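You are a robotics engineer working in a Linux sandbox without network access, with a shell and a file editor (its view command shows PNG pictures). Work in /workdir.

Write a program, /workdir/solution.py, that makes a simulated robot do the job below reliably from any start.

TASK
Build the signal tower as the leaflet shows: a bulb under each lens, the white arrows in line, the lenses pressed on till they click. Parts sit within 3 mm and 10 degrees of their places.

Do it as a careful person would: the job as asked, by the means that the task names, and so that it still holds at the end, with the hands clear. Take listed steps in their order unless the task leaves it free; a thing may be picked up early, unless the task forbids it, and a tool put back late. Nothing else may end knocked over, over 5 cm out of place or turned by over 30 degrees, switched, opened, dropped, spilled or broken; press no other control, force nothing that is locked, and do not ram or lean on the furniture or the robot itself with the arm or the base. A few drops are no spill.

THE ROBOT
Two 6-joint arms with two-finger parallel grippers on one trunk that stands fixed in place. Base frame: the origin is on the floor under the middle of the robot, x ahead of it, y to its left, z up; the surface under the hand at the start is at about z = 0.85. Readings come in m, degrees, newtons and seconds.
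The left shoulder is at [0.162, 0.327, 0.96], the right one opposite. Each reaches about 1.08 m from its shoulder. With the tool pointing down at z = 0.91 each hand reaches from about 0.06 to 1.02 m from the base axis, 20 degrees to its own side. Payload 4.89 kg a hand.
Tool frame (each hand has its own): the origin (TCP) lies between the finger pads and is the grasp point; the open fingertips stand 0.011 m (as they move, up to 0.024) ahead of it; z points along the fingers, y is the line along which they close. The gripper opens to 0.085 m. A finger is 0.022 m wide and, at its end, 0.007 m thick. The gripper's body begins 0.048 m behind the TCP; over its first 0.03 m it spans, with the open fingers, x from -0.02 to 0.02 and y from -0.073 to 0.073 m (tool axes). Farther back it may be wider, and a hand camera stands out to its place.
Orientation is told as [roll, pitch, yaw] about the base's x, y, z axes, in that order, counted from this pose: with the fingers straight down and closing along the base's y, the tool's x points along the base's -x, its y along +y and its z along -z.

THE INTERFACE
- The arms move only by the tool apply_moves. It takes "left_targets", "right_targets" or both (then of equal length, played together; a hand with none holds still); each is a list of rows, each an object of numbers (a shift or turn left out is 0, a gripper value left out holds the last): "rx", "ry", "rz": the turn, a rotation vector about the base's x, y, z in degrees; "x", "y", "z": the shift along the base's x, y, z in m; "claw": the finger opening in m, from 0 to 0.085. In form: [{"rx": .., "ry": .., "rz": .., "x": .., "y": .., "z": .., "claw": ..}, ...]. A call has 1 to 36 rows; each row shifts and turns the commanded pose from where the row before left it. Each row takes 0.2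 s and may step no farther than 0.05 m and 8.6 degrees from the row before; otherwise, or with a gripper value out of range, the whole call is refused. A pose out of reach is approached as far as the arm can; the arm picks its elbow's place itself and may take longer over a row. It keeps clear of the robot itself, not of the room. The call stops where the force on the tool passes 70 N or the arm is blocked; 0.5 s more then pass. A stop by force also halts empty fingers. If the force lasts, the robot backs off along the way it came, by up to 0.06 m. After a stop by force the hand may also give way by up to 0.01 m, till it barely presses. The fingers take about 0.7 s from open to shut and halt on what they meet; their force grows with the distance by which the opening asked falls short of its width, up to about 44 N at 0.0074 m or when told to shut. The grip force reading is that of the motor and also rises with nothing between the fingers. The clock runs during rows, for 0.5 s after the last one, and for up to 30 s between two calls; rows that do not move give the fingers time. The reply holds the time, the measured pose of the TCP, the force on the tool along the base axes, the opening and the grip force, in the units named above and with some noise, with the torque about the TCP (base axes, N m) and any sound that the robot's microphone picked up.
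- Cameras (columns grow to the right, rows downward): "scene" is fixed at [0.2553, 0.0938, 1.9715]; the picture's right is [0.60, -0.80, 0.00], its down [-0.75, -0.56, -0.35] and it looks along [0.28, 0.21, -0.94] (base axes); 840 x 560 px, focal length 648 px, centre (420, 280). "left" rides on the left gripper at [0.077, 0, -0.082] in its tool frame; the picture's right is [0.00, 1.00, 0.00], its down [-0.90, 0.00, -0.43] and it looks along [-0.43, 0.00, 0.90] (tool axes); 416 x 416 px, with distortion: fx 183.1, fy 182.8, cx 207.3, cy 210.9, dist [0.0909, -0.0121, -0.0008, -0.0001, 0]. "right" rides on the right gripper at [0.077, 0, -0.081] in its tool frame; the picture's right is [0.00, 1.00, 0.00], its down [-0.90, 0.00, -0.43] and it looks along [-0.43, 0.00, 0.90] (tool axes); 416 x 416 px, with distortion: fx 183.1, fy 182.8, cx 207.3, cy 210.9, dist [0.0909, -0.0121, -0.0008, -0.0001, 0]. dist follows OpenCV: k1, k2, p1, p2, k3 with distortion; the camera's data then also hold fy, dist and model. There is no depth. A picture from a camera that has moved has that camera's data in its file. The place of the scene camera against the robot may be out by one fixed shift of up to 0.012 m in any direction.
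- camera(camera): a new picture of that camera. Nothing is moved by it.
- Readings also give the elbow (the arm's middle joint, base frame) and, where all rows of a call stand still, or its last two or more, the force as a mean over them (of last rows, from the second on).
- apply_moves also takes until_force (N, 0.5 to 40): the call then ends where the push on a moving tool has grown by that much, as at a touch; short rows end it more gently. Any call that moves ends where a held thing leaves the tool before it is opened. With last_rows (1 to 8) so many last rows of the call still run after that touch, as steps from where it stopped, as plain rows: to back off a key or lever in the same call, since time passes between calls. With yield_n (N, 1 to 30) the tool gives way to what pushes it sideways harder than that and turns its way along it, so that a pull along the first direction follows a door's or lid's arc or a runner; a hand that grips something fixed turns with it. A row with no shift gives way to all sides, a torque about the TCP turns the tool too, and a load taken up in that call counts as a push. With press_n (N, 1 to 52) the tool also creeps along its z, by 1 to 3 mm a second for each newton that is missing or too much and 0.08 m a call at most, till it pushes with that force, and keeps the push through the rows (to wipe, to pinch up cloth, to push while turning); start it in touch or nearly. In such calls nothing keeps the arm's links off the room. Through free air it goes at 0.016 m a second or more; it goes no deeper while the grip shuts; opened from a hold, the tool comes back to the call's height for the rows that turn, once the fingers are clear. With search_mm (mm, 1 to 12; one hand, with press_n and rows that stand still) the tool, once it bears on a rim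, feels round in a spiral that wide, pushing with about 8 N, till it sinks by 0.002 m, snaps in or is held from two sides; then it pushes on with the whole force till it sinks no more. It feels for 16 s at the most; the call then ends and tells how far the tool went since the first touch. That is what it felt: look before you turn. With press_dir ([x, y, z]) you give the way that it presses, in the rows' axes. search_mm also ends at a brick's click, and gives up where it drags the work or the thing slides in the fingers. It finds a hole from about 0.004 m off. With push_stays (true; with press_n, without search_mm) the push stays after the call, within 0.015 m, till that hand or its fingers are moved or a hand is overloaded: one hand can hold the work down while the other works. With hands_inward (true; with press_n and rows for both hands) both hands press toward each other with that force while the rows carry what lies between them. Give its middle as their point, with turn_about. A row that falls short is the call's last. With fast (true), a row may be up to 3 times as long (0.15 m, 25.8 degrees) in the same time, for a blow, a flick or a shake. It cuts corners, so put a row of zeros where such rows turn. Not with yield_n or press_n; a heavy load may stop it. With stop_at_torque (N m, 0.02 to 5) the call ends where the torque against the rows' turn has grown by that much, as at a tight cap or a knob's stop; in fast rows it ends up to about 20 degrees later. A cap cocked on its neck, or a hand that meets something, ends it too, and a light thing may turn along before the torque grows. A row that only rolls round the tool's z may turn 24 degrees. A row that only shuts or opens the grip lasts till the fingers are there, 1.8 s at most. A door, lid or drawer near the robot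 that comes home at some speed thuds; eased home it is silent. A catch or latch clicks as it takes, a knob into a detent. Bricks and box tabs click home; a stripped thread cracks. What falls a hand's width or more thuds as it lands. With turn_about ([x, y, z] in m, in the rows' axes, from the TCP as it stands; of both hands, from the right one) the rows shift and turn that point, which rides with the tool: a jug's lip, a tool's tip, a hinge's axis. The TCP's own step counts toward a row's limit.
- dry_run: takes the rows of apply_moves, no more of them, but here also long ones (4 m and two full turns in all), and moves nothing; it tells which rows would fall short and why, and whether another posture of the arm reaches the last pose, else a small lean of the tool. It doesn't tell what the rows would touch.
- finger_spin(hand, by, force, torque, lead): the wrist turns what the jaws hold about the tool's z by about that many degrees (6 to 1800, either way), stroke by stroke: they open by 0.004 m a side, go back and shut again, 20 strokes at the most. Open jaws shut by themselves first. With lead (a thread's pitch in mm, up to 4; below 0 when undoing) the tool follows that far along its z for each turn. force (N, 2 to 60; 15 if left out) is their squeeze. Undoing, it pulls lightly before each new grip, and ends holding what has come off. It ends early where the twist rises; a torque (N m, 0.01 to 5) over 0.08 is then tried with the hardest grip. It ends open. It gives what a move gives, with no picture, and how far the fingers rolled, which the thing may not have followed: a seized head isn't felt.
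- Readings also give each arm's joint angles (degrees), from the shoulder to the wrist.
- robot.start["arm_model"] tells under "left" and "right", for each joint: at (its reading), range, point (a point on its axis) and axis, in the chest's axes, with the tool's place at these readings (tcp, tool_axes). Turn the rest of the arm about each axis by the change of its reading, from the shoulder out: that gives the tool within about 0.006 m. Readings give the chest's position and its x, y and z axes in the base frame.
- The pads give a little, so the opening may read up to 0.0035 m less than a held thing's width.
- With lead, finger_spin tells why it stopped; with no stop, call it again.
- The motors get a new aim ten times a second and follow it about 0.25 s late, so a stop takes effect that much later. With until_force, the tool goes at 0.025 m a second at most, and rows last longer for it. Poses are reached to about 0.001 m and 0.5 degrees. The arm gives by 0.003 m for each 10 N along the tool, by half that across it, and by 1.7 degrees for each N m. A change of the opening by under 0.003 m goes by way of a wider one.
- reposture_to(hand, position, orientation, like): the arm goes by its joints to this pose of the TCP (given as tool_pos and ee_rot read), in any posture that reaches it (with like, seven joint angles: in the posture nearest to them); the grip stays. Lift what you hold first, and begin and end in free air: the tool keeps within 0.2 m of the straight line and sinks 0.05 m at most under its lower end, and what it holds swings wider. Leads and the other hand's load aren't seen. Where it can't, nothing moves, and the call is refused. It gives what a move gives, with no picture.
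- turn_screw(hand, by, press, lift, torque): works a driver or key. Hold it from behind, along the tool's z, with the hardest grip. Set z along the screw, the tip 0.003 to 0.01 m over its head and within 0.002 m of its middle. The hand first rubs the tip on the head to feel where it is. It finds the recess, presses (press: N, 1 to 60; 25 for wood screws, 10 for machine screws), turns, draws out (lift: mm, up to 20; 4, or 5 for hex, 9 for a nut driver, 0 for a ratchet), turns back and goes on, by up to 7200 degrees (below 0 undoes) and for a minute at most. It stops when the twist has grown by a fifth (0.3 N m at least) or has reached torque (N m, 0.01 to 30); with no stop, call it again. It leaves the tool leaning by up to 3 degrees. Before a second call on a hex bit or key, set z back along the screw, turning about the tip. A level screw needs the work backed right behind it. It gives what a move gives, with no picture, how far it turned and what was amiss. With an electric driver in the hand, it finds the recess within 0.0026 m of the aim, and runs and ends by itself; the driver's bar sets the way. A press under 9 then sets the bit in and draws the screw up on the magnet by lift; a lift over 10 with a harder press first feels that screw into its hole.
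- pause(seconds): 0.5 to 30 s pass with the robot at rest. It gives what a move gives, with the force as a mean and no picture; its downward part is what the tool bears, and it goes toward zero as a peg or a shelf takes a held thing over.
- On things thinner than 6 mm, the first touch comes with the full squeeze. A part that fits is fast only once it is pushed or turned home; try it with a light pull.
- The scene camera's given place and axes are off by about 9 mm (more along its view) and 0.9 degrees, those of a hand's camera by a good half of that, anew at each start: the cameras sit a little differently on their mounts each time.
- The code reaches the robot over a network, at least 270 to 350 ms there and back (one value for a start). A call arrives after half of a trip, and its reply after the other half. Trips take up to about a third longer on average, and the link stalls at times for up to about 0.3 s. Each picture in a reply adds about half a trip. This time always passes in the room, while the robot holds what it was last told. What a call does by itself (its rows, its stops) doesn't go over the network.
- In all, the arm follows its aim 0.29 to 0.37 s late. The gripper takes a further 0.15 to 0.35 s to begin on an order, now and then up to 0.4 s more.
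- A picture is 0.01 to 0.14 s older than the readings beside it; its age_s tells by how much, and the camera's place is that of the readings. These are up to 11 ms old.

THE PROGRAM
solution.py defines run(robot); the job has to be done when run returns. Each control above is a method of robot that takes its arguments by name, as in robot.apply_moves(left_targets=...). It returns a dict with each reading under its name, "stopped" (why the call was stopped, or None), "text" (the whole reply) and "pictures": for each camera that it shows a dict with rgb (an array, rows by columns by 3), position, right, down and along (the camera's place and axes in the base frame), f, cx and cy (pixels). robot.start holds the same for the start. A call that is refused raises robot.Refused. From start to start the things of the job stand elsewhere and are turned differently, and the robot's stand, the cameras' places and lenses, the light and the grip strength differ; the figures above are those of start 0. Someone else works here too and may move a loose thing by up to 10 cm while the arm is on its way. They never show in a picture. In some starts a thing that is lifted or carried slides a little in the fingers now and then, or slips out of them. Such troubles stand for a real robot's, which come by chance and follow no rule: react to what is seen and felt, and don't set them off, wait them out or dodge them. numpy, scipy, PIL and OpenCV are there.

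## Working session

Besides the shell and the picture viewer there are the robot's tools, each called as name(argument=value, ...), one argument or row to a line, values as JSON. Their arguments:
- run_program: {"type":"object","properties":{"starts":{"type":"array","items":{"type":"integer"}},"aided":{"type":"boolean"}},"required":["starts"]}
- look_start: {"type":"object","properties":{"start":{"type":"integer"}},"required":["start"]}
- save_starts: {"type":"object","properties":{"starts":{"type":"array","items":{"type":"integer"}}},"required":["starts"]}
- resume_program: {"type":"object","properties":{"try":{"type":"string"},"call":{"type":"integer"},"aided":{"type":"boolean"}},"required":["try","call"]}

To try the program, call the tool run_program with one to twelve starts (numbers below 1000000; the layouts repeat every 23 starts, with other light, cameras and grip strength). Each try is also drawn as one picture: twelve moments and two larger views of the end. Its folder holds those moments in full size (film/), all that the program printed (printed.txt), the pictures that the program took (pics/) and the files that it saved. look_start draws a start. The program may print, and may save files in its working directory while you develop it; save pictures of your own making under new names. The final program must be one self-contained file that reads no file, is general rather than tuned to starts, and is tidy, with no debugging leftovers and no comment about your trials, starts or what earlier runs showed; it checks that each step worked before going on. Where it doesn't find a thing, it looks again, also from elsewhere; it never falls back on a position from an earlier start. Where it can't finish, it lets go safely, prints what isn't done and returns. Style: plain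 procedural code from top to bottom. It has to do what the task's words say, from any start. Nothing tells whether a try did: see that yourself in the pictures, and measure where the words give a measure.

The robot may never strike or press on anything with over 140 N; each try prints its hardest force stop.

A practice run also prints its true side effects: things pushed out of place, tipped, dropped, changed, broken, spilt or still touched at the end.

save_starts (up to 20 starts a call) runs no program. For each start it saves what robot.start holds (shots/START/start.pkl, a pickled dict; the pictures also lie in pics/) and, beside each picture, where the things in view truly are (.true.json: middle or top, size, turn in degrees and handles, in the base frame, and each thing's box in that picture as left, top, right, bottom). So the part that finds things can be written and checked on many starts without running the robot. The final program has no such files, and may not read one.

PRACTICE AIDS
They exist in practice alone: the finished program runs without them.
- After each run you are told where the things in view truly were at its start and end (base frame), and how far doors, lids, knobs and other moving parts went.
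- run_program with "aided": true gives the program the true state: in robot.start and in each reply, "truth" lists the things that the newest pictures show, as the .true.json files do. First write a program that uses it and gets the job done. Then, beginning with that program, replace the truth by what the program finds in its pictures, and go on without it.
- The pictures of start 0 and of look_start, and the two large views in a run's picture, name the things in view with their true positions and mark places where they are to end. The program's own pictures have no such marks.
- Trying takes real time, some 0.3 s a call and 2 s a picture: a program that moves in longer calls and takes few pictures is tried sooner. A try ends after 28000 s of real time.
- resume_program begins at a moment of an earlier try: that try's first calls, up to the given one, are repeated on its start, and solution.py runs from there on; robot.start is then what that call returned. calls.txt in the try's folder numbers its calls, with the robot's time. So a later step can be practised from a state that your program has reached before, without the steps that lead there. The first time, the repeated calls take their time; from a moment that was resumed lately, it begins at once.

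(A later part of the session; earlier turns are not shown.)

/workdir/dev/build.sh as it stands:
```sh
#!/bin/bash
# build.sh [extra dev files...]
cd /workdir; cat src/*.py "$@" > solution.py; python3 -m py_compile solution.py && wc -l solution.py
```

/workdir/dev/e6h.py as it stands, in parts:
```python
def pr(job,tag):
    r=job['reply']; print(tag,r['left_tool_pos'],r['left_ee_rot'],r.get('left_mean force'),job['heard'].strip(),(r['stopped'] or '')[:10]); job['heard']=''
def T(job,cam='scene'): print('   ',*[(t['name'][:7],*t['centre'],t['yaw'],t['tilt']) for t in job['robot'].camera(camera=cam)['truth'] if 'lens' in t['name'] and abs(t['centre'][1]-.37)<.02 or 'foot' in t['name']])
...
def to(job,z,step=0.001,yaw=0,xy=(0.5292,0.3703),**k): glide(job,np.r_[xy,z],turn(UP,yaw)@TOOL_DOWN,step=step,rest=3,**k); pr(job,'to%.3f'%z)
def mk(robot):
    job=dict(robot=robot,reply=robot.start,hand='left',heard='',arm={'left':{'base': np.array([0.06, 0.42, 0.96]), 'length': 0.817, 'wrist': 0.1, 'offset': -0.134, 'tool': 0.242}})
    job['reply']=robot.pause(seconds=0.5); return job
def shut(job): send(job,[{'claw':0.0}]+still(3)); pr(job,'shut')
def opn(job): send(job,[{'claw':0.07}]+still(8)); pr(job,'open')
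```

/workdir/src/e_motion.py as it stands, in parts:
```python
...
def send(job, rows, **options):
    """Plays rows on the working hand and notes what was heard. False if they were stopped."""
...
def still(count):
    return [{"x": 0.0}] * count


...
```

```bash
cd /workdir; cat dev/trace.py dev/e6h.py dev/e6.py dev/e4.py dev/ds.py dev/mont.py; cat runs/012_start0/printed.txt | cut -c1-220 | tail -40
```

```text
# ======== dev only
import pickle as _pk, time as _tm, traceback as _tb
_LOG=[]; _T=[]; _DEPTH=[0]; _TRUTH=[None]
def _pd(p):
    return '%s(%.1f %.1f %.1f t%.0f a%.0f%s%s)'%(p['kind'],*(p['middle']*1000),angle_between(p['axes'][:,2],UP),azimuth(p['axes'][:,0] if p['axes'][2,2]>.8 else p['axes'][:,2]),'*' if p.get('arrow') else '',' s%.2f'%p['score'] if 'score' in p else '')
def _err(p):
    c=[t for t in (_TRUTH[0] or []) if t['name'].startswith(p['kind'])]
    if not c: return ''
    t=min(c,key=lambda t:np.linalg.norm(t['centre']-p['middle']))
    return ' ERR%s t%s a%.0f'%(np.round((p['middle']-t['centre'])*1000,1).tolist(),t.get('tilt'),wrap((t.get('yaw') or 0)-90))
def _d(x):
    if isinstance(x,dict) and 'width' in x: return 'grip(%.1f %.1f %.1f lean%.1f spin%.0f w%.3f c%.0f)'%(*(x['middle']*1000),np.degrees(np.arctan2(-x['axes'][0,2],-x['axes'][2,2])),np.degrees(np.arctan2(-x['axes'][1,0],-x['axes'][1,1])),x.get('opening',0),x['cost'])
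    if isinstance(x,dict): return _pd(x) if 'kind' in x else ('view' if 'rgb' in x else '')
    if isinstance(x,(list,tuple)): return '[%d views]'%len(x) if len(x) and isinstance(x[0],dict) and 'rgb' in x[0] else '['+' '.join(map(_d,x[:6]))+']'
    if isinstance(x,np.ndarray): return str(np.round(x,3).tolist()) if x.ndim==1 else ''
    if isinstance(x,float): return '%.4f'%x
    return str(x)
def _say(t): _T.append('  '*_DEPTH[0]+t)
def _wrap(name):
    f=globals()[name]
    def g(job,*a,**k):
        n=len(_T); _say('%s %s'%(name,' '.join(map(_d,a)))); _DEPTH[0]+=1; c=_tm.process_time()
        try: r=f(job,*a,**k)
        finally: _DEPTH[0]-=1
        x=''
        if name in('examine','pick_up'): x=_pd(a[0])+_err(a[0])
        if name=='identify' and r: x=_err(r)
        if name=='note_parts': x=' '.join(map(_pd,job['parts']))
        if name=='measure_load' and job['load']: h=as_held(job['load'],*tool_pose(job)); x=_d(job['load'])+_pd(h)+_err(h)
        if name=='calibrate': x=_d(job['board_origin']*1000)+_d(job['mount'][job['hand']]*1000)
        if name in('look_at','travel') and r or name=='note_parts' and len(_T)==n+1: del _T[n]
        else: _T[n]+=' -> %s %s @%.0fs cpu%.1f'%(_d(r),x,job['reply']['time'],_tm.process_time()-c)
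        return r
    globals()[name]=g
for _n in 'survey calibrate use_hand examine identify note_parts plan_move pick_up measure_load lower set_down insert check_step recover put_away look_at travel nudge'.split():
    if _n in globals(): _wrap(_n)
class _R:
    def __init__(s,r): s.r=r; s.start=r.start; s.Refused=r.Refused
    def __getattr__(s,n):
        def f(**k):
            try: r=getattr(s.r,n)(**k)
            except s.Refused as e: _say('REFUSED %s'%e); raise
            _LOG.append((n,k,r))
            if n=='camera':
                _TRUTH[0]=r.get('truth')
                if _T and _T[-1].strip().startswith('pic'): _T[-1]+=' #%d'%len(_LOG)
                else: _say('pic #%d'%len(_LOG))
            elif r.get('stopped') or r.get('heard') or 'press_n' in k:
                h='left' if 'left_targets' in k else 'right'
                _say('#%d %s %s pos%s F%s gap%s heard=%s'%(len(_LOG),{a:b for a,b in k.items() if 'targets' not in a and 'dir' not in a},(r.get('stopped') or '')[:(30 if 'as was asked' in str(r.get('stopped')) else 200)],r[h+'_tool_pos'],r[h+'_contact_force'],r[h+'_finger_gap'],r.get('heard')))
                if 'search_mm' in k: _say(str({a:b for a,b in r.items() if not a.startswith(('left','right','chest')) and a not in('text','truth','pictures','time')}))
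            return {a:b for a,b in r.items() if a!='truth'}
        return f
_run=run
def run(robot):
    try: _run(_R(robot))
    except Exception: print(_tb.format_exc()[-900:]); _say(_tb.format_exc())
    open('trace.txt','w').write('\n'.join(_T)+'\n')
    if type(robot).__name__!='Replay': _pk.dump(dict(start=robot.start,log=_LOG),open('log.pkl','wb'))


def pr(job,tag):
    r=job['reply']; print(tag,r['left_tool_pos'],r['left_ee_rot'],r.get('left_mean force'),job['heard'].strip(),(r['stopped'] or '')[:10]); job['heard']=''
def T(job,cam='scene'): print('   ',*[(t['name'][:7],*t['centre'],t['yaw'],t['tilt']) for t in job['robot'].camera(camera=cam)['truth'] if 'lens' in t['name'] and abs(t['centre'][1]-.37)<.02 or 'foot' in t['name']])
def press(job,n,rows=8): send(job,still(rows),press_n=n); pr(job,'press%d'%n)
def to(job,z,step=0.001,yaw=0,xy=(0.5292,0.3703),**k): glide(job,np.r_[xy,z],turn(UP,yaw)@TOOL_DOWN,step=step,rest=3,**k); pr(job,'to%.3f'%z)
def mk(robot):
    job=dict(robot=robot,reply=robot.start,hand='left',heard='',arm={'left':{'base': np.array([0.06, 0.42, 0.96]), 'length': 0.817, 'wrist': 0.1, 'offset': -0.134, 'tool': 0.242}})
    job['reply']=robot.pause(seconds=0.5); return job
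def shut(job): send(job,[{'claw':0.0}]+still(3)); pr(job,'shut')
def opn(job): send(job,[{'claw':0.07}]+still(8)); pr(job,'open')
def run(robot):
    job=mk(robot)
    to(job,1.021); to(job,1.0145); opn(job); T(job,'left')
    to(job,1.06,0.008); send(job,[{'claw':0.008}]+still(3))
    to(job,1.053,0.003)
    for i in range(22):
        send(job,[{'z':-0.0007}]+still(3)); pr(job,'dn')
        if job['reply']['left_mean force'][2]>25: break
    send(job,[{'z':0.002}]*12); pr(job,'up'); opn(job)
    to(job,1.012,0.004); shut(job)
    for i in range(8):
        send(job,[{'z':0.0007}]+still(3)); pr(job,'up')
    T(job)
    to(job,1.008,until_force=4); opn(job)


def pr(job,tag):
    r=job['reply']; print(tag,r['left_tool_pos'],r.get('left_mean force'),r['left_wrist_torque'],r.get('heard'),(r['stopped'] or '')[:20])
def apart(job,x,y,zs):
    for k,z in enumerate(zs):
        set_opening(job,0.075); glide(job,np.array([x,y,z+0.07]),TOOL_DOWN); glide(job,np.array([x,y,z]),TOOL_DOWN,step=0.008)
        send(job,[{'claw':0.0}]+still(3)); pr(job,'shut')
        for i in range(14):
            send(job,[{'z':0.001}]+still(3)); pr(job,' up')
            if job['reply']['left_tool_pos'][2]>z+0.004: break
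        job['heard']=''
        glide(job,np.array([x,y,z+0.07]),TOOL_DOWN,step=0.008); print('lifted',job['heard'],[(t['name'][:3],t['centre'][2]) for t in job['robot'].camera(camera='scene')['truth'] if 'lens' in t['name']])
        glide(job,np.array([x-0.15,y-0.1+0.1*k,z+0.07]),TOOL_DOWN); glide(job,np.array([x-0.15,y-0.1+0.1*k,0.882]),TOOL_DOWN,step=0.005,until_force=4)
        set_opening(job,0.075); glide(job,np.array([x-0.15,y-0.1+0.1*k,z+0.07]),TOOL_DOWN)
def run(robot):
    job=dict(robot=robot,reply=robot.start,hand='left',heard='',arm={'left':{'base': np.array([0.06, 0.42, 0.96]), 'length': 0.817, 'wrist': 0.1, 'offset': -0.134, 'tool': 0.242}})
    job['reply']=robot.pause(seconds=0.5)
    apart(job,0.5295,0.3705,(1.049,1.011,0.971))
import sys,glob,pickle,types,numpy as np,cv2,time
sys.path.insert(0,'/workdir/dev')
from mont import mont,lab
np.set_printoptions(precision=2,suppress=True,linewidth=200)
s=types.ModuleType('s')
for f in sorted(glob.glob('/workdir/src/*.py')): exec(compile(open(f).read(),f,'exec'),s.__dict__)
def load(n):
    D=pickle.load(open(f'/workdir/runs/007_start{n}/log.pkl','rb')); st=D['start']
    job=dict(reply=st,load=None,done=0,parts=[],clutter=[],arm={h:s.arm_measures(st,h) for h in s.HANDS},camera={},mount={c:np.zeros(6) for c in('left','right','scene')})
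    for h in s.HANDS:
        job['hand']=h; p,R=s.tool_pose(job); c=st['pictures'][h]
        job['camera'][h]=(R.T@(c['position']-p),R.T@s.frame_about(c['along'],c['right']))
    job['board_origin']=D['origin']; job['board_axes']=s.turn(s.UP,D['yaw'])
    job['hand']=D['log'][0]['hand']
    try: job['mount'][job['hand']]+=pickle.load(open('/workdir/dev/mounts.pkl','rb'))[n]
    except Exception: pass
    V=[]
    for e in D['log']:
        job['reply']=e['reply']; v=s.make_view(job,e['hand'],e['pic']); v.update(tag=e['tag'],truth=e['truth'],target=e.get('target'),raw=e['pic']['rgb']); V.append(v)
    return job,V,D
NS=(2,3,6,10,15,16,17,19)
def overlay(v,part,size=330,half=None,text=''):
    c=s.project(v,part['middle']); d=np.linalg.norm(part['middle']-s.camera_pose(v)[0])
    half=half or v['focal'][0]*np.hypot(s.RADIUS[part['kind']],s.HEIGHT[part['kind']]/2)/d*1.3+3
    k=size/2/half; M=np.array([[k,0,size/2-k*c[0]],[0,k,size/2-k*c[1]]])
    im=cv2.warpAffine((np.clip(v['rgb']*.7,0,1)**.75*255).astype(np.uint8),M,(size,size),flags=cv2.INTER_CUBIC)
    P=s.visible_edges(part,v)[0]
    for u in s.project(v,part['middle']+P@part['axes'].T): cv2.circle(im,tuple(np.round((M@[*u,1])*16).astype(int)),12,(255,0,255),-1,cv2.LINE_AA,4)
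    return lab(im,text)
import pickle,sys,cv2,numpy as np
def mont(ims,cols,out):
    h=max(i.shape[0] for i in ims); w=max(i.shape[1] for i in ims)
    W=np.zeros((h*((len(ims)+cols-1)//cols),w*cols,3),np.uint8)
    for k,i in enumerate(ims): W[k//cols*h:k//cols*h+i.shape[0],k%cols*w:k%cols*w+i.shape[1]]=i
    cv2.imwrite(out,W[...,::-1])
def lab(im,t):
    im=np.ascontiguousarray(im).copy(); cv2.putText(im,str(t),(4,14),0,0.5,(255,255,0),1); return im
    ('green l', 0.53, 0.37, 0.961, -90.0, 0) ('orange ', 0.53, 0.37, 1.002, -90.0, 0) ('tower f', 0.53, 0.37, 0.903, -90.0, 0)
to1.060 [0.5304, 0.3709, 1.0598] [0.2, -0.1, -0.1] [-0.05, -0.05, -0.02]  
to1.053 [0.5283, 0.3693, 1.0536] [-0.2, -0.4, -0.1] [-0.1, -0.05, 0.17]  
dn [0.5283, 0.3693, 1.0537] [-0.2, -0.4, -0.1] [0.08, -0.11, 0.11]  
dn [0.5283, 0.3695, 1.0526] [-0.2, -0.4, -0.1] [-0.14, 0.07, 0.0]  
dn [0.5283, 0.3693, 1.0516] [-0.2, -0.4, -0.1] [0.2, -0.29, -0.09]  
dn [0.5284, 0.3692, 1.0506] [-0.2, -0.4, -0.1] [0.16, 0.2, 0.16]  
dn [0.5284, 0.3692, 1.0506] [-0.2, -0.4, -0.1] [-0.02, 0.08, 0.01]  
dn [0.5277, 0.369, 1.0502] [-0.1, -0.4, -0.1] [0.22, 0.33, 2.1]  
dn [0.528, 0.369, 1.0494] [-0.1, -0.4, -0.1] [0.22, 0.9, 2.69] snap 
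dn [0.528, 0.369, 1.0494] [-0.1, -0.4, -0.1] [-0.04, 0.59, 2.93]  
dn [0.528, 0.369, 1.0493] [-0.1, -0.4, -0.1] [-0.05, 0.36, 5.2]  
dn [0.528, 0.369, 1.0493] [-0.1, -0.4, -0.1] [-0.01, 0.25, 4.94]  
dn [0.5281, 0.369, 1.0493] [-0.1, -0.5, -0.1] [-0.6, 0.38, 7.27]  
dn [0.5281, 0.369, 1.0492] [-0.1, -0.5, -0.1] [-0.58, 0.46, 9.87]  
dn [0.5281, 0.369, 1.0492] [-0.1, -0.5, -0.1] [-0.74, 0.23, 9.92]  
dn [0.5281, 0.369, 1.0492] [-0.1, -0.5, -0.1] [-0.68, 0.14, 9.99]  
dn [0.5281, 0.369, 1.0492] [0.0, -0.5, -0.1] [-0.75, 0.21, 12.25]  
dn [0.5282, 0.369, 1.0492] [0.0, -0.6, -0.1] [-1.4, 0.23, 14.25]  
dn [0.5282, 0.3689, 1.0492] [0.0, -0.6, -0.1] [-1.63, 0.25, 16.53]  
dn [0.5282, 0.3689, 1.0491] [0.0, -0.6, -0.1] [-2.11, 0.25, 18.8]  
dn [0.5283, 0.3689, 1.0491] [0.0, -0.7, -0.1] [-2.47, 0.49, 21.26]  
dn [0.5283, 0.3689, 1.0491] [0.0, -0.7, -0.1] [-3.0, 0.53, 23.42]  
dn [0.5284, 0.3689, 1.0491] [0.0, -0.7, -0.1] [-2.91, 0.35, 23.4]  
dn [0.5284, 0.3689, 1.049] [0.0, -0.7, -0.1] [-3.51, 0.25, 25.61] pop 
up [0.5287, 0.3696, 1.0625] [-0.2, -0.4, -0.1] None  
open [0.5287, 0.3695, 1.0625] [-0.2, -0.4, -0.1] [0.02, 0.04, 0.02]  
to1.012 [0.5283, 0.3705, 1.0119] [0.2, 0.0, -0.1] [0.0, 0.0, 0.07]  
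shut [0.528, 0.3708, 1.0121] [0.0, 0.3, -0.1] [-0.35, -0.44, 1.66]  
up [0.528, 0.3709, 1.0121] [0.0, 0.3, -0.1] [0.24, 0.06, 0.4]  
up [0.528, 0.3709, 1.0121] [0.0, 0.3, -0.1] [-0.06, -0.17, 0.07]  
up [0.528, 0.3709, 1.0132] [-0.1, 0.3, -0.1] [-0.4, 0.08, 0.27]  
up [0.5286, 0.3712, 1.014] [-0.2, 0.4, -0.1] [-0.28, -0.61, -0.84]  
up [0.5286, 0.3712, 1.014] [-0.2, 0.4, -0.1] [-0.67, -0.81, -0.92]  
up [0.5284, 0.371, 1.0152] [-0.1, 0.4, -0.1] [-0.05, -0.62, -1.1]  
up [0.5287, 0.3711, 1.016] [-0.1, 0.3, -0.1] [-0.22, 0.01, -1.0]  
up [0.5286, 0.371, 1.0166] [-0.1, 0.3, -0.1] [0.23, 0.17, -1.01]  
    ('green l', 0.531, 0.371, 0.966, -90.0, 1) ('orange ', 0.531, 0.371, 1.006, -90.0, 1) ('tower f', 0.53, 0.37, 0.903, -90.0, 0)
to1.008 [0.5289, 0.37, 1.0121] [0.3, 0.1, 0.0] None  stopped in
open [0.5293, 0.3695, 1.012] [0.3, 0.1, 0.0] [0.02, 0.05, 0.2]  
```

```bash
cd /workdir && cat > dev/e7.py <<'E'
def run(robot):
    job=mk(robot)
    to(job,1.021); to(job,1.0155); opn(job); T(job,'left')
    to(job,1.06,0.008); send(job,[{'claw':0.008}]+still(3))
    to(job,1.054,0.003)
    send(job,[{'z':-0.0004}]*25,until_force=3.5); pr(job,'push'); print(job['reply']['stopped'],job['reply']['left_contact_force'])
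    send(job,still(3)); pr(job,'rest')
    send(job,[{'z':0.002}]*6); pr(job,'up'); opn(job)
    to(job,1.026,0.004)
    to(job,1.026,0.002,xy=(0.5292,0.3703+0.008))
    for i in range(25):
        send(job,[{'y':0.0003}]+still(4)); h=job['heard']; f=job['reply']['left_mean force']
        if abs(f[1])>0.5 or h: pr(job,'side')
        if 'pop' in h or abs(f[1])>12: break
    T(job,'left')
    to(job,1.026,0.002)
    to(job,0.982,0.004)
    send(job,[{'claw':0.047}]+still(5)); pr(job,'shut'); print(job['reply']['left_finger_gap'],job['reply']['left_grasp_force'])
    send(job,[{'z':-0.0004}]*12,until_force=4); pr(job,'push'); print(job['reply']['stopped'],job['reply']['left_contact_force'])
    send(job,still(3)); pr(job,'rest')
    opn(job); T(job,'left')
    to(job,1.06,0.008); send(job,[{'claw':0.008}]+still(3))
    to(job,1.052,0.003)
    for n in (8,16,24,32,40):
        send(job,still(15),press_n=n,yield_n=1); pr(job,'press%d'%n)
    send(job,[{'z':0.002}]*16); pr(job,'up'); T(job,'left')
E
dev/build.sh dev/e6h.py dev/e7.py
```

```text
1384 solution.py
```

resume_program(
  try="008_start0",
  call=102,
  aided=true,
)

```text
start 0: the program ran to its end; ended at 383 s after 44 calls; force stops 0; side effects: none; picture: runs/013_start0/film.png
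truly, at the start (base frame, m): bulb middle [0.43, 0.395, 0.865], turned -52.0 degrees; bulb middle [0.631, 0.448, 0.865], turned -59.0 degrees; bulb middle [0.404, 0.235, 0.865], turned -93.0 degrees; green lens middle [0.505, 0.177, 0.886], turned 5.0 degrees; orange lens middle [0.455, 0.651, 0.874], turned -111.0 degrees; red lens middle [0.636, 0.181, 0.871], turned -173.0 degrees; tower foot middle [0.53, 0.37, 0.903], turned -90.0 degrees; emergency stop button middle [0.538, 0.936, 0.995], slid to 0.0 (shut 0.0, open 0.005); grey kit board middle [0.525, 0.37, 0.86], turned -90.0 degrees; loose back film margin middle [0.674, 0.901, 1.019], turned to -0.0 degrees (shut -100.0, open 100.0)
truly, at the end (base frame, m): bulb middle [0.43, 0.395, 0.865], turned -52.0 degrees; green lens middle [0.53, 0.37, 0.961], turned -89.0 degrees; orange lens middle [0.53, 0.37, 1.001], turned -90.0 degrees; red lens middle [0.636, 0.181, 0.871], turned -173.0 degrees; tower foot middle [0.53, 0.37, 0.903], turned -90.0 degrees; grey kit board middle [0.525, 0.37, 0.86], turned -90.0 degrees; black cylinder middle [0.66, 0.317, 0.909], turned 21.0 degrees; black cylinder middle [0.71, 0.37, 0.909], turned -16.0 degrees; black cylinder middle [0.712, 0.264, 0.909], turned 58.0 degrees; black cylinder middle [0.759, 0.424, 0.909], turned -53.0 degrees; black cylinder middle [0.762, 0.319, 0.909], turned 95.0 degrees; black cylinder middle [0.813, 0.478, 0.909], turned -90.0 degrees
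truly, parts that move: emergency stop button slides from 0 (shut) to 5 (open) mm: 0 at the start, 0 to 0 on the way, 0 at the end; loose back film margin turns from -100 (shut) to 100 (open) degrees: -0 at the start, -0 to -0 on the way, -0 at the end
 -0.1] [0.04, -0.3, -0.03]  
to1.026 [0.5288, 0.378, 1.0267] [0.2, -0.2, -0.1] [0.06, -0.1, -0.24]  
side [0.5294, 0.3786, 1.0265] [0.2, -0.2, -0.1] [0.23, -0.21, 0.03]  
side [0.5294, 0.3786, 1.0265] [0.2, -0.2, -0.1] [0.08, -0.09, -0.14]  
side [0.5294, 0.3786, 1.0266] [0.2, -0.2, -0.1] [-0.16, 0.05, -0.11]  
side [0.5289, 0.3794, 1.0267] [0.2, -0.2, -0.1] [-0.13, 0.04, 0.09]  
side [0.5289, 0.3794, 1.0267] [0.2, -0.2, -0.1] [0.07, 0.06, 0.1]  
side [0.5289, 0.3794, 1.0267] [0.2, -0.2, -0.1] [-0.26, -0.19, -0.03]  
side [0.529, 0.3804, 1.0268] [0.2, -0.2, -0.1] [-0.19, -0.7, 0.05]  
side [0.529, 0.3804, 1.0268] [0.2, -0.2, -0.1] [-0.17, -0.09, -0.07]  
side [0.529, 0.3804, 1.0268] [0.2, -0.2, -0.1] [0.0, -0.76, -0.12]  
side [0.529, 0.3804, 1.0268] [0.2, -0.2, -0.1] [0.2, -0.32, 0.13]  
side [0.5286, 0.3807, 1.0267] [0.2, -0.2, 0.0] [1.2, -2.04, -0.12]  
side [0.5289, 0.382, 1.027] [0.2, -0.2, -0.1] [-0.14, -0.17, -0.01] pop 
    ('green l', 0.53, 0.371, 0.962, -90.0, 1) ('orange ', 0.53, 0.372, 1.003, -91.0, 1) ('tower f', 0.53, 0.37, 0.903, -90.0, 0)
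to1.026 [0.5296, 0.3702, 1.0248] [0.2, -0.2, -0.1] [0.18, 0.05, -0.09]  
to0.982 [0.5297, 0.3701, 0.9826] [-0.1, 0.2, 0.4] [-0.04, 0.05, -0.16]  
shut [0.5296, 0.3702, 0.9819] [-0.1, 0.2, 0.4] [0.23, 0.07, 0.4]  
0.0549 40.5
push [0.5295, 0.3699, 0.9808] [-0.2, 0.1, 0.4] None snap stopped in
stopped in row 7 (left hand): the force on the tool changed by as much as was asked; the commanded pose now lies on the row's line, as far along as the tool got [0.0, -0.1, 0.4]
rest [0.5295, 0.3699, 0.9809] [-0.2, 0.1, 0.4] [-0.17, 0.18, 0.22]  
open [0.5295, 0.3699, 0.981] [-0.2, 0.1, 0.4] [-0.01, 0.04, 0.05]  
    ('green l', 0.53, 0.37, 0.961, -89.0, 0) ('orange ', 0.53, 0.37, 1.001, -90.0, 0) ('tower f', 0.53, 0.37, 0.903, -90.0, 0)
to1.060 [0.5289, 0.3697, 1.0603] [-0.2, 0.0, -0.1] [-0.13, 0.02, -0.2]  
to1.052 [0.5288, 0.3708, 1.0514] [-0.2, 0.0, -0.1] [-0.15, -0.2, 0.07]  
press8 [0.529, 0.371, 1.0492] [-0.2, -0.1, -0.1] [-0.51, 0.28, 7.23]  
press16 [0.5287, 0.3711, 1.0491] [-0.1, -0.4, -0.1] [0.31, -0.41, 15.14]  
press24 [0.5288, 0.3709, 1.049] [0.0, -0.5, -0.1] [-0.59, 0.02, 23.03]  
press32 [0.5287, 0.371, 1.0489] [0.1, -0.6, -0.1] [-0.46, -0.28, 30.98]  
press40 [0.5286, 0.3707, 1.0488] [0.3, -0.9, -0.1] [-0.97, 0.18, 39.39]  
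up [0.5268, 0.3706, 1.064] [0.1, -0.1, 0.0] None pop 
    ('green l', 0.53, 0.37, 0.961, -89.0, 0) ('orange ', 0.53, 0.37, 1.001, -90.0, 0) ('tower f', 0.53, 0.37, 0.903, -90.0, 0)
```

```bash
cd /workdir && head -14 runs/013_start0/printed.txt | cut -c1-250; tail -3 runs/013_start0/calls.txt | cut -c1-200; cut -c1-200 runs/011_start0/printed.txt | head -50
```

```text
to1.021 [0.5292, 0.3708, 1.0209] [0.2, -0.2, 0.4] [-0.21, -0.24, -0.57]  
to1.016 [0.5295, 0.3698, 1.016] [0.2, -0.1, -0.1] [-0.21, -0.14, -0.3]  
open [0.5296, 0.3699, 1.016] [-0.1, 0.2, -0.1] [-0.05, 0.0, 0.02]  
    ('green l', 0.53, 0.37, 0.961, -90.0, 0) ('orange ', 0.53, 0.37, 1.002, -91.0, 0) ('tower f', 0.53, 0.37, 0.903, -90.0, 0)
to1.060 [0.529, 0.3705, 1.0594] [0.2, -0.2, -0.1] [0.08, 0.11, 0.0]  
to1.054 [0.5286, 0.37, 1.0545] [-0.1, 0.2, -0.1] [0.18, 0.07, -0.06]  
push [0.5288, 0.3699, 1.0498] [-0.1, 0.2, -0.1] None snap stopped in
stopped in row 16 (left hand): the force on the tool changed by as much as was asked; the commanded pose now lies on the row's line, as far along as the tool got [-0.5, -0.5, -0.4]
rest [0.5289, 0.3699, 1.0499] [-0.1, 0.2, -0.1] [-0.08, -0.11, -0.05]  
up [0.5293, 0.37, 1.0621] [-0.1, 0.2, -0.1] None  
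open [0.5294, 0.37, 1.0622] [-0.1, 0.2, -0.1] [-0.09, -0.09, -0.04]  
to1.026 [0.5292, 0.3696, 1.0253] [-0.1, 0.2, -0.1] [0.04, -0.3, -0.03]  
to1.026 [0.5288, 0.378, 1.0267] [0.2, -0.2, -0.1] [0.06, -0.1, -0.24]  
side [0.5294, 0.3786, 1.0265] [0.2, -0.2, -0.1] [0.23, -0.21, 0.03]  
144 378.0 s apply_moves
145 382.2 s apply_moves
146 382.5 s camera
to1.021 [0.5292, 0.3708, 1.0209] [0.2, -0.2, 0.4] [-0.21, -0.24, -0.57]  
to1.008 [0.529, 0.3703, 1.0124] [0.0, 0.1, -0.1] None snap, pop stopped in
press15 [0.5289, 0.3705, 1.0117] [0.0, -0.1, -0.1] [-2.58, -0.06, 12.88]  
press30 [0.5292, 0.3705, 1.0116] [0.0, -0.2, -0.1] [-4.76, 0.04, 28.44]  
press45 [0.5301, 0.3705, 1.01] [0.1, -1.0, -0.1] [-6.43, -0.88, 42.39]  
to1.017 [0.5302, 0.3707, 1.01] [0.0, -0.4, -0.1] [0.17, -2.94, 26.8]  
    ('green l', 0.532, 0.371, 0.961, -90.0, 0) ('orange ', 0.532, 0.371, 1.001, -90.0, 0) ('tower f', 0.53, 0.37, 0.903, -90.0, 0)
to1.040 [0.528, 0.3712, 1.0277] [-0.3, 1.3, -0.2] [-0.16, -0.11, -1.01]  
to1.021 [0.5283, 0.3688, 1.0207] [0.2, 0.3, 0.2] [-0.02, 0.11, -0.83]  
to1.008 [0.5291, 0.3707, 1.0112] [-0.2, 0.0, 0.2] None  stopped in
press15 [0.5291, 0.3704, 1.01] [0.0, -0.3, 0.2] [-3.5, -0.99, 12.66]  
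press30 [0.5294, 0.3704, 1.0099] [0.0, -0.5, 0.2] [-6.21, -0.89, 27.8]  
to1.017 [0.5301, 0.3704, 1.0103] [0.1, -0.3, -0.3] [-2.85, 0.36, 14.1]  
    ('green l', 0.532, 0.371, 0.961, -90.0, 0) ('orange ', 0.532, 0.37, 1.001, -90.0, 0) ('tower f', 0.53, 0.37, 0.903, -90.0, 0)
to1.008 [0.5302, 0.3704, 1.0104] [0.0, -0.2, -0.3] None  stopped in
press10 [0.53, 0.3704, 1.0103] [0.0, -0.4, -0.3] [-2.05, 0.19, 8.28]  
open [0.53, 0.3704, 1.0104] [0.0, -0.4, -0.3] [-0.03, 0.04, 0.19]  
to0.975 [0.5301, 0.3713, 0.9768] [-0.1, -0.2, -0.3] [-0.31, 1.46, 14.11]  
shut [0.5292, 0.3703, 0.977] [-0.3, 0.0, -0.1] [-3.91, -0.8, 15.1] snap 
press15 [0.5293, 0.3703, 0.977] [-0.3, 0.0, -0.1] [-6.06, -1.4, 15.21]  
press30 [0.5294, 0.3703, 0.977] [-0.2, -0.1, -0.1] [-7.42, -0.58, 28.34]  
to0.980 [0.5294, 0.3703, 0.9771] [-0.2, 0.0, -0.1] [-7.28, -1.19, 22.12]  
    ('green l', 0.531, 0.37, 0.961, -90.0, 0) ('orange ', 0.531, 0.37, 1.001, -90.0, 0) ('tower f', 0.531, 0.37, 0.903, -90.0, 0)
to0.972 [0.5296, 0.3703, 0.9771] [-0.2, 0.0, -0.2] None  stopped in
open [0.5295, 0.3704, 0.9771] [-0.3, -0.1, -0.2] [-0.05, 0.23, 0.0]  
to1.012 [0.53, 0.3704, 1.0114] [0.6, 0.6, 0.3] [-0.29, -0.03, 0.26]  
shut [0.53, 0.3701, 1.0116] [0.6, 0.5, 0.3] [-0.02, -0.47, 0.16]  
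to1.018 [0.5294, 0.3708, 1.0172] [-0.2, -0.1, -0.2] [-0.11, -0.09, -0.79] pop 
    ('green l', 0.531, 0.37, 0.967, -90.0, 1) ('orange ', 0.531, 0.371, 1.007, -91.0, 1) ('tower f', 0.531, 0.37, 0.903, -90.0, 0)
to1.008 [0.5288, 0.371, 1.0119] [-0.2, -0.2, 0.3] None  stopped in
open [0.5289, 0.3709, 1.0119] [0.2, 0.1, 0.3] [0.06, -0.2, -0.02]  
```

```bash
cd /workdir
cat > dev/e7.py <<'E'
def tap(job,n=3.5):
    to(job,1.06,0.008); send(job,[{'claw':0.008}]+still(3))
    to(job,1.054,0.003)
    for f in (3.5,6):
        send(job,[{'z':-0.0004}]*25,until_force=f); pr(job,'push')
        send(job,still(4)); pr(job,'rest')
    send(job,[{'z':0.002}]*8); pr(job,'up')
def run(robot):
    job=mk(robot)
    tap(job); opn(job)
    to(job,1.012,0.004); shut(job)
    send(job,[{'z':0.0005}]*8,until_force=3); pr(job,'pull'); send(job,still(4)); pr(job,'rest'); T(job,'left')
    opn(job); T(job,'left')
    tap(job); opn(job); T(job,'left')
    to(job,1.012,0.004); shut(job)
    send(job,[{'z':0.0005}]*8,until_force=3); pr(job,'pull'); send(job,still(4)); pr(job,'rest'); T(job,'left')
    opn(job); T(job,'left')
E
dev/build.sh dev/e6h.py dev/e7.py
```

```text
1375 solution.py
```

resume_program(
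  try="013_start0",
  call=146,
  aided=true,
)

```text
start 0: the program ran to its end; ended at 465 s after 34 calls; force stops 0; side effects: none; picture: runs/014_start0/film.png
truly, at the start (base frame, m): bulb middle [0.43, 0.395, 0.865], turned -52.0 degrees; bulb middle [0.631, 0.448, 0.865], turned -59.0 degrees; bulb middle [0.404, 0.235, 0.865], turned -93.0 degrees; green lens middle [0.505, 0.177, 0.886], turned 5.0 degrees; orange lens middle [0.455, 0.651, 0.874], turned -111.0 degrees; red lens middle [0.636, 0.181, 0.871], turned -173.0 degrees; tower foot middle [0.53, 0.37, 0.903], turned -90.0 degrees; emergency stop button middle [0.538, 0.936, 0.995], slid to 0.0 (shut 0.0, open 0.005); grey kit board middle [0.525, 0.37, 0.86], turned -90.0 degrees; loose back film margin middle [0.674, 0.901, 1.019], turned to -0.0 degrees (shut -100.0, open 100.0)
truly, at the end (base frame, m): bulb middle [0.43, 0.395, 0.865], turned -52.0 degrees; green lens middle [0.53, 0.37, 0.962], turned -89.0 degrees; orange lens middle [0.53, 0.37, 1.002], turned -90.0 degrees; red lens middle [0.636, 0.181, 0.871], turned -173.0 degrees; tower foot middle [0.53, 0.37, 0.903], turned -90.0 degrees; grey kit board middle [0.525, 0.37, 0.86], turned -90.0 degrees; black cylinder middle [0.66, 0.317, 0.909], turned 21.0 degrees; black cylinder middle [0.71, 0.37, 0.909], turned -16.0 degrees; black cylinder middle [0.712, 0.264, 0.909], turned 58.0 degrees; black cylinder middle [0.759, 0.424, 0.909], turned -53.0 degrees; black cylinder middle [0.762, 0.319, 0.909], turned 95.0 degrees; black cylinder middle [0.813, 0.478, 0.909], turned -90.0 degrees
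truly, parts that move: emergency stop button slides from 0 (shut) to 5 (open) mm: 0 at the start, 0 to 0 on the way, 0 at the end; loose back film margin turns from -100 (shut) to 100 (open) degrees: -0 at the start, -0 to -0 on the way, -0 at the end
to1.060 [0.5283, 0.3703, 1.0609] [0.1, -0.1, -0.1] [-0.2, -0.24, -0.19]  
to1.054 [0.5306, 0.371, 1.0527] [-0.2, 0.3, -0.1] [0.07, -0.08, -0.04]  
push [0.5303, 0.3706, 1.0495] [-0.2, 0.2, -0.1] None  stopped in
rest [0.5295, 0.3706, 1.0494] [-0.2, 0.3, -0.1] [0.14, -0.01, 0.08]  
push [0.5304, 0.3702, 1.0496] [-0.2, 0.3, 0.0] None  stopped in
rest [0.5305, 0.3702, 1.0495] [-0.2, 0.3, -0.1] [-0.11, -0.05, 0.19]  
up [0.5294, 0.3706, 1.0651] [-0.2, 0.2, 0.0] None  
open [0.5294, 0.3704, 1.0652] [-0.2, 0.3, -0.1] [-0.07, 0.13, -0.01]  
to1.012 [0.5301, 0.3708, 1.0115] [0.1, -0.1, -0.1] [0.03, 0.1, 0.18]  
shut [0.5301, 0.3706, 1.0118] [0.1, -0.1, 0.1] [0.16, -0.11, 0.18]  
pull [0.5301, 0.3706, 1.0157] [0.1, -0.1, 0.1] None  
rest [0.5301, 0.3706, 1.0157] [0.1, -0.1, 0.1] [-0.07, -0.1, -0.87]  
    ('green l', 0.53, 0.37, 0.965, -89.0, 0) ('orange ', 0.53, 0.37, 1.005, -90.0, 0) ('tower f', 0.53, 0.37, 0.903, -90.0, 0)
open [0.5301, 0.3706, 1.0157] [0.1, -0.1, 0.1] [0.01, 0.16, -0.2]  
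    ('green l', 0.53, 0.37, 0.962, -89.0, 0) ('orange ', 0.53, 0.37, 1.002, -90.0, 0) ('tower f', 0.53, 0.37, 0.903, -90.0, 0)
to1.060 [0.5297, 0.3702, 1.0608] [0.1, -0.1, 0.0] [0.05, -0.06, 0.0]  
to1.054 [0.5288, 0.3705, 1.0547] [-0.2, 0.3, 0.0] [-0.13, 0.03, 0.1]  
push [0.5291, 0.37, 1.0492] [-0.2, 0.3, 0.0] None  stopped in
rest [0.5291, 0.37, 1.0493] [-0.2, 0.3, 0.1] [-0.35, -0.11, 0.34]  
push [0.5289, 0.3702, 1.0493] [-0.2, 0.2, 0.1] None  stopped in
rest [0.529, 0.3702, 1.0493] [-0.2, 0.2, 0.0] [0.41, -0.16, 0.59]  
up [0.5285, 0.3705, 1.0652] [-0.2, 0.3, 0.1] None  
open [0.5285, 0.3705, 1.0653] [-0.2, 0.3, 0.1] [-0.04, -0.05, 0.15]  
    ('green l', 0.53, 0.37, 0.961, -89.0, 0) ('orange ', 0.53, 0.37, 1.001, -90.0, 0) ('tower f', 0.53, 0.37, 0.903, -90.0, 0)
to1.012 [0.5292, 0.3708, 1.0122] [0.1, -0.1, 0.0] [-0.01, 0.09, 0.07]  
shut [0.5292, 0.3708, 1.0119] [0.0, -0.1, 0.0] [-0.14, 0.15, 0.15]  
pull [0.5286, 0.3706, 1.016] [0.0, -0.1, 0.0] None  
rest [0.5286, 0.3706, 1.016] [0.0, -0.1, 0.0] [0.26, -0.15, -0.99]  
    ('green l', 0.529, 0.371, 0.965, -89.0, 0) ('orange ', 0.529, 0.371, 1.005, -90.0, 0) ('tower f', 0.53, 0.37, 0.903, -90.0, 0)
open [0.5286, 0.3705, 1.0161] [0.0, -0.1, 0.0] [0.03, 0.12, -0.09]  
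    ('green l', 0.53, 0.37, 0.962, -89.0, 0) ('orange ', 0.53, 0.37, 1.002, -90.0, 0) ('tower f', 0.53, 0.37, 0.903, -90.0, 0)
```

```bash
cd /workdir; for s in 0 3 17; do grep -A8 "insert bulb" runs/008_start$s/trace.txt | grep -E "#[0-9]+ \{|measure_load" | sed 's/stopped in row//; s/(left hand)//; s/grip([^)]*)//' | cut -c1-170; done; ls v start0 start0/pics pics | head -60
```

```text
  measure_load  -> None bulb(529.1 373.5 978.5 t1 a-180) ERR[-0.9, 1.5, 0.5] t0 a-40 @82s cpu0.0
    #35 {'until_force': 4}  17 : pos[0.5299, 0.369, 0.975] F[0.8, -1.0, 0.5] gap0.0155 heard=None
  #36 {'press_n': 15}  pos[0.5302, 0.369, 0.9748] F[-2.5, 0.7, 14.3] gap0.0155 heard=None
  measure_load  -> None bulb(528.2 373.6 1019.1 t3 a-179) ERR[-0.8, 1.6, 1.1] t1 a-5 @208s cpu0.0
    #82 {'until_force': 4}  12 : pos[0.5303, 0.37, 1.0208] F[-1.2, -0.2, 0.5] gap0.0158 heard=None
  #83 {'press_n': 15}  pos[0.5302, 0.3702, 1.0152] F[-1.9, -0.3, 14.2] gap0.0158 heard=None
  measure_load  -> None bulb(526.2 371.6 1057.2 t3 a-179) ERR[-0.8, 0.6, 1.2] t0 a2 @318s cpu0.0
    #124 {'until_force': 4}  16 : pos[0.5307, 0.3708, 1.0554] F[-0.3, -0.3, 0.6] gap0.0154 heard=None
  #125 {'press_n': 15}  pos[0.5304, 0.3706, 1.0551] F[-1.0, -0.6, 13.9] gap0.0154 heard=None
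  measure_load  -> None bulb(527.3 375.8 977.0 t2 a-180) ERR[-0.7, 1.8, 0.0] t0 a-31 @80s cpu0.0
    #35 {'until_force': 4}  11 : pos[0.5307, 0.3696, 0.9799] F[-0.7, 0.2, -0.4] gap0.016 heard=None
  #36 {'press_n': 15}  pos[0.5309, 0.3694, 0.9737] F[-4.9, 2.4, 15.1] gap0.016 heard=None
  measure_load  -> None bulb(527.2 372.4 1018.5 t2 a-180) ERR[-0.8, 0.4, 1.5] t1 a-20 @258s cpu0.0
    #100 {'until_force': 4}  14 : pos[0.53, 0.3698, 1.0162] F[0.8, -0.3, -0.1] gap0.0156 heard=None
  #101 {'press_n': 15}  pos[0.5305, 0.3699, 1.0159] F[-2.1, 0.3, 13.9] gap0.0156 heard=None
  measure_load  -> None bulb(527.1 372.4 1056.2 t1 a-180) ERR[-0.9, 0.4, 1.2] t0 a49 @472s cpu0.0
    #177 {'until_force': 4}  12 : pos[0.5305, 0.3692, 1.0622] F[-0.9, -1.0, 0.0] gap0.0156 heard=None
  #178 {'press_n': 15}  pos[0.5304, 0.3691, 1.0565] F[-2.3, -1.1, 15.1] gap0.0156 heard=None
  measure_load  -> None bulb(627.7 372.0 981.3 t2 a-180) ERR[0.7, -0.0, 2.3] t0 a-131 @96s cpu0.0
    #41 {'until_force': 4}  10 : pos[0.6303, 0.3691, 0.9803] F[0.3, -0.8, 0.6] gap0.0154 heard=None
  #42 {'press_n': 15}  pos[0.6301, 0.3691, 0.9739] F[-1.2, -2.7, 13.6] gap0.0154 heard=None
  measure_load  -> None bulb(629.3 371.9 1020.9 t0 a-180) ERR[0.3, -0.1, 1.9] t1 a-36 @273s cpu0.0
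    #107 {'until_force': 4}  11 : pos[0.6305, 0.3696, 1.0214] F[-0.2, 0.8, -0.2] gap0.0161 heard=None
  #108 {'press_n': 15}  pos[0.6308, 0.3693, 1.0149] F[-2.0, -2.3, 13.6] gap0.0161 heard=None
  measure_load  -> None bulb(629.6 372.0 1057.0 t0 a-180) ERR[0.6, -2.0, -1.0] t0 a116 @384s cpu0.0
    #149 {'until_force': 4}  11 : pos[0.6305, 0.3671, 1.0616] F[-0.8, 0.1, 0.9] gap0.0157 heard=None
  #150 {'press_n': 15}  pos[0.6306, 0.3668, 1.0614] F[-0.7, 0.8, 13.5] gap0.0157 heard=None
  #151 {'press_n': 15, 'search_mm': 5}  8 : it sank and bears again, or is held from two sides; the commanded pose is now the measured one pos[0.632, 0.3645, 1.0535] F[0.
  measure_load  -> None bulb(629.4 372.5 1060.3 t2 a-180) ERR[0.4, -0.5, 2.3] t2 a-101 @440s cpu0.0
    #171 {'until_force': 4}  9 :  pos[0.6295, 0.3701, 1.0614] F[-0.2, 0.1, 0.2] gap0.0161 heard=None
  #172 {'press_n': 15}  pos[0.6302, 0.3699, 1.0596] F[0.5, -2.4, 11.6] gap0.0161 heard=None
  #173 {'press_n': 15, 'search_mm': 5}  pos[0.6354, 0.3684, 1.0555] F[-2.2, 0.1, 7.9] gap0.0161 heard=None
pics:

start0:
pics

start0/pics:
000_left.json
000_left.png
000_right.json
000_right.png
000_scene.json
000_scene.png

v:
a.png
leaf.png
m0.png
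m1.png
m2.png
m3.png
```

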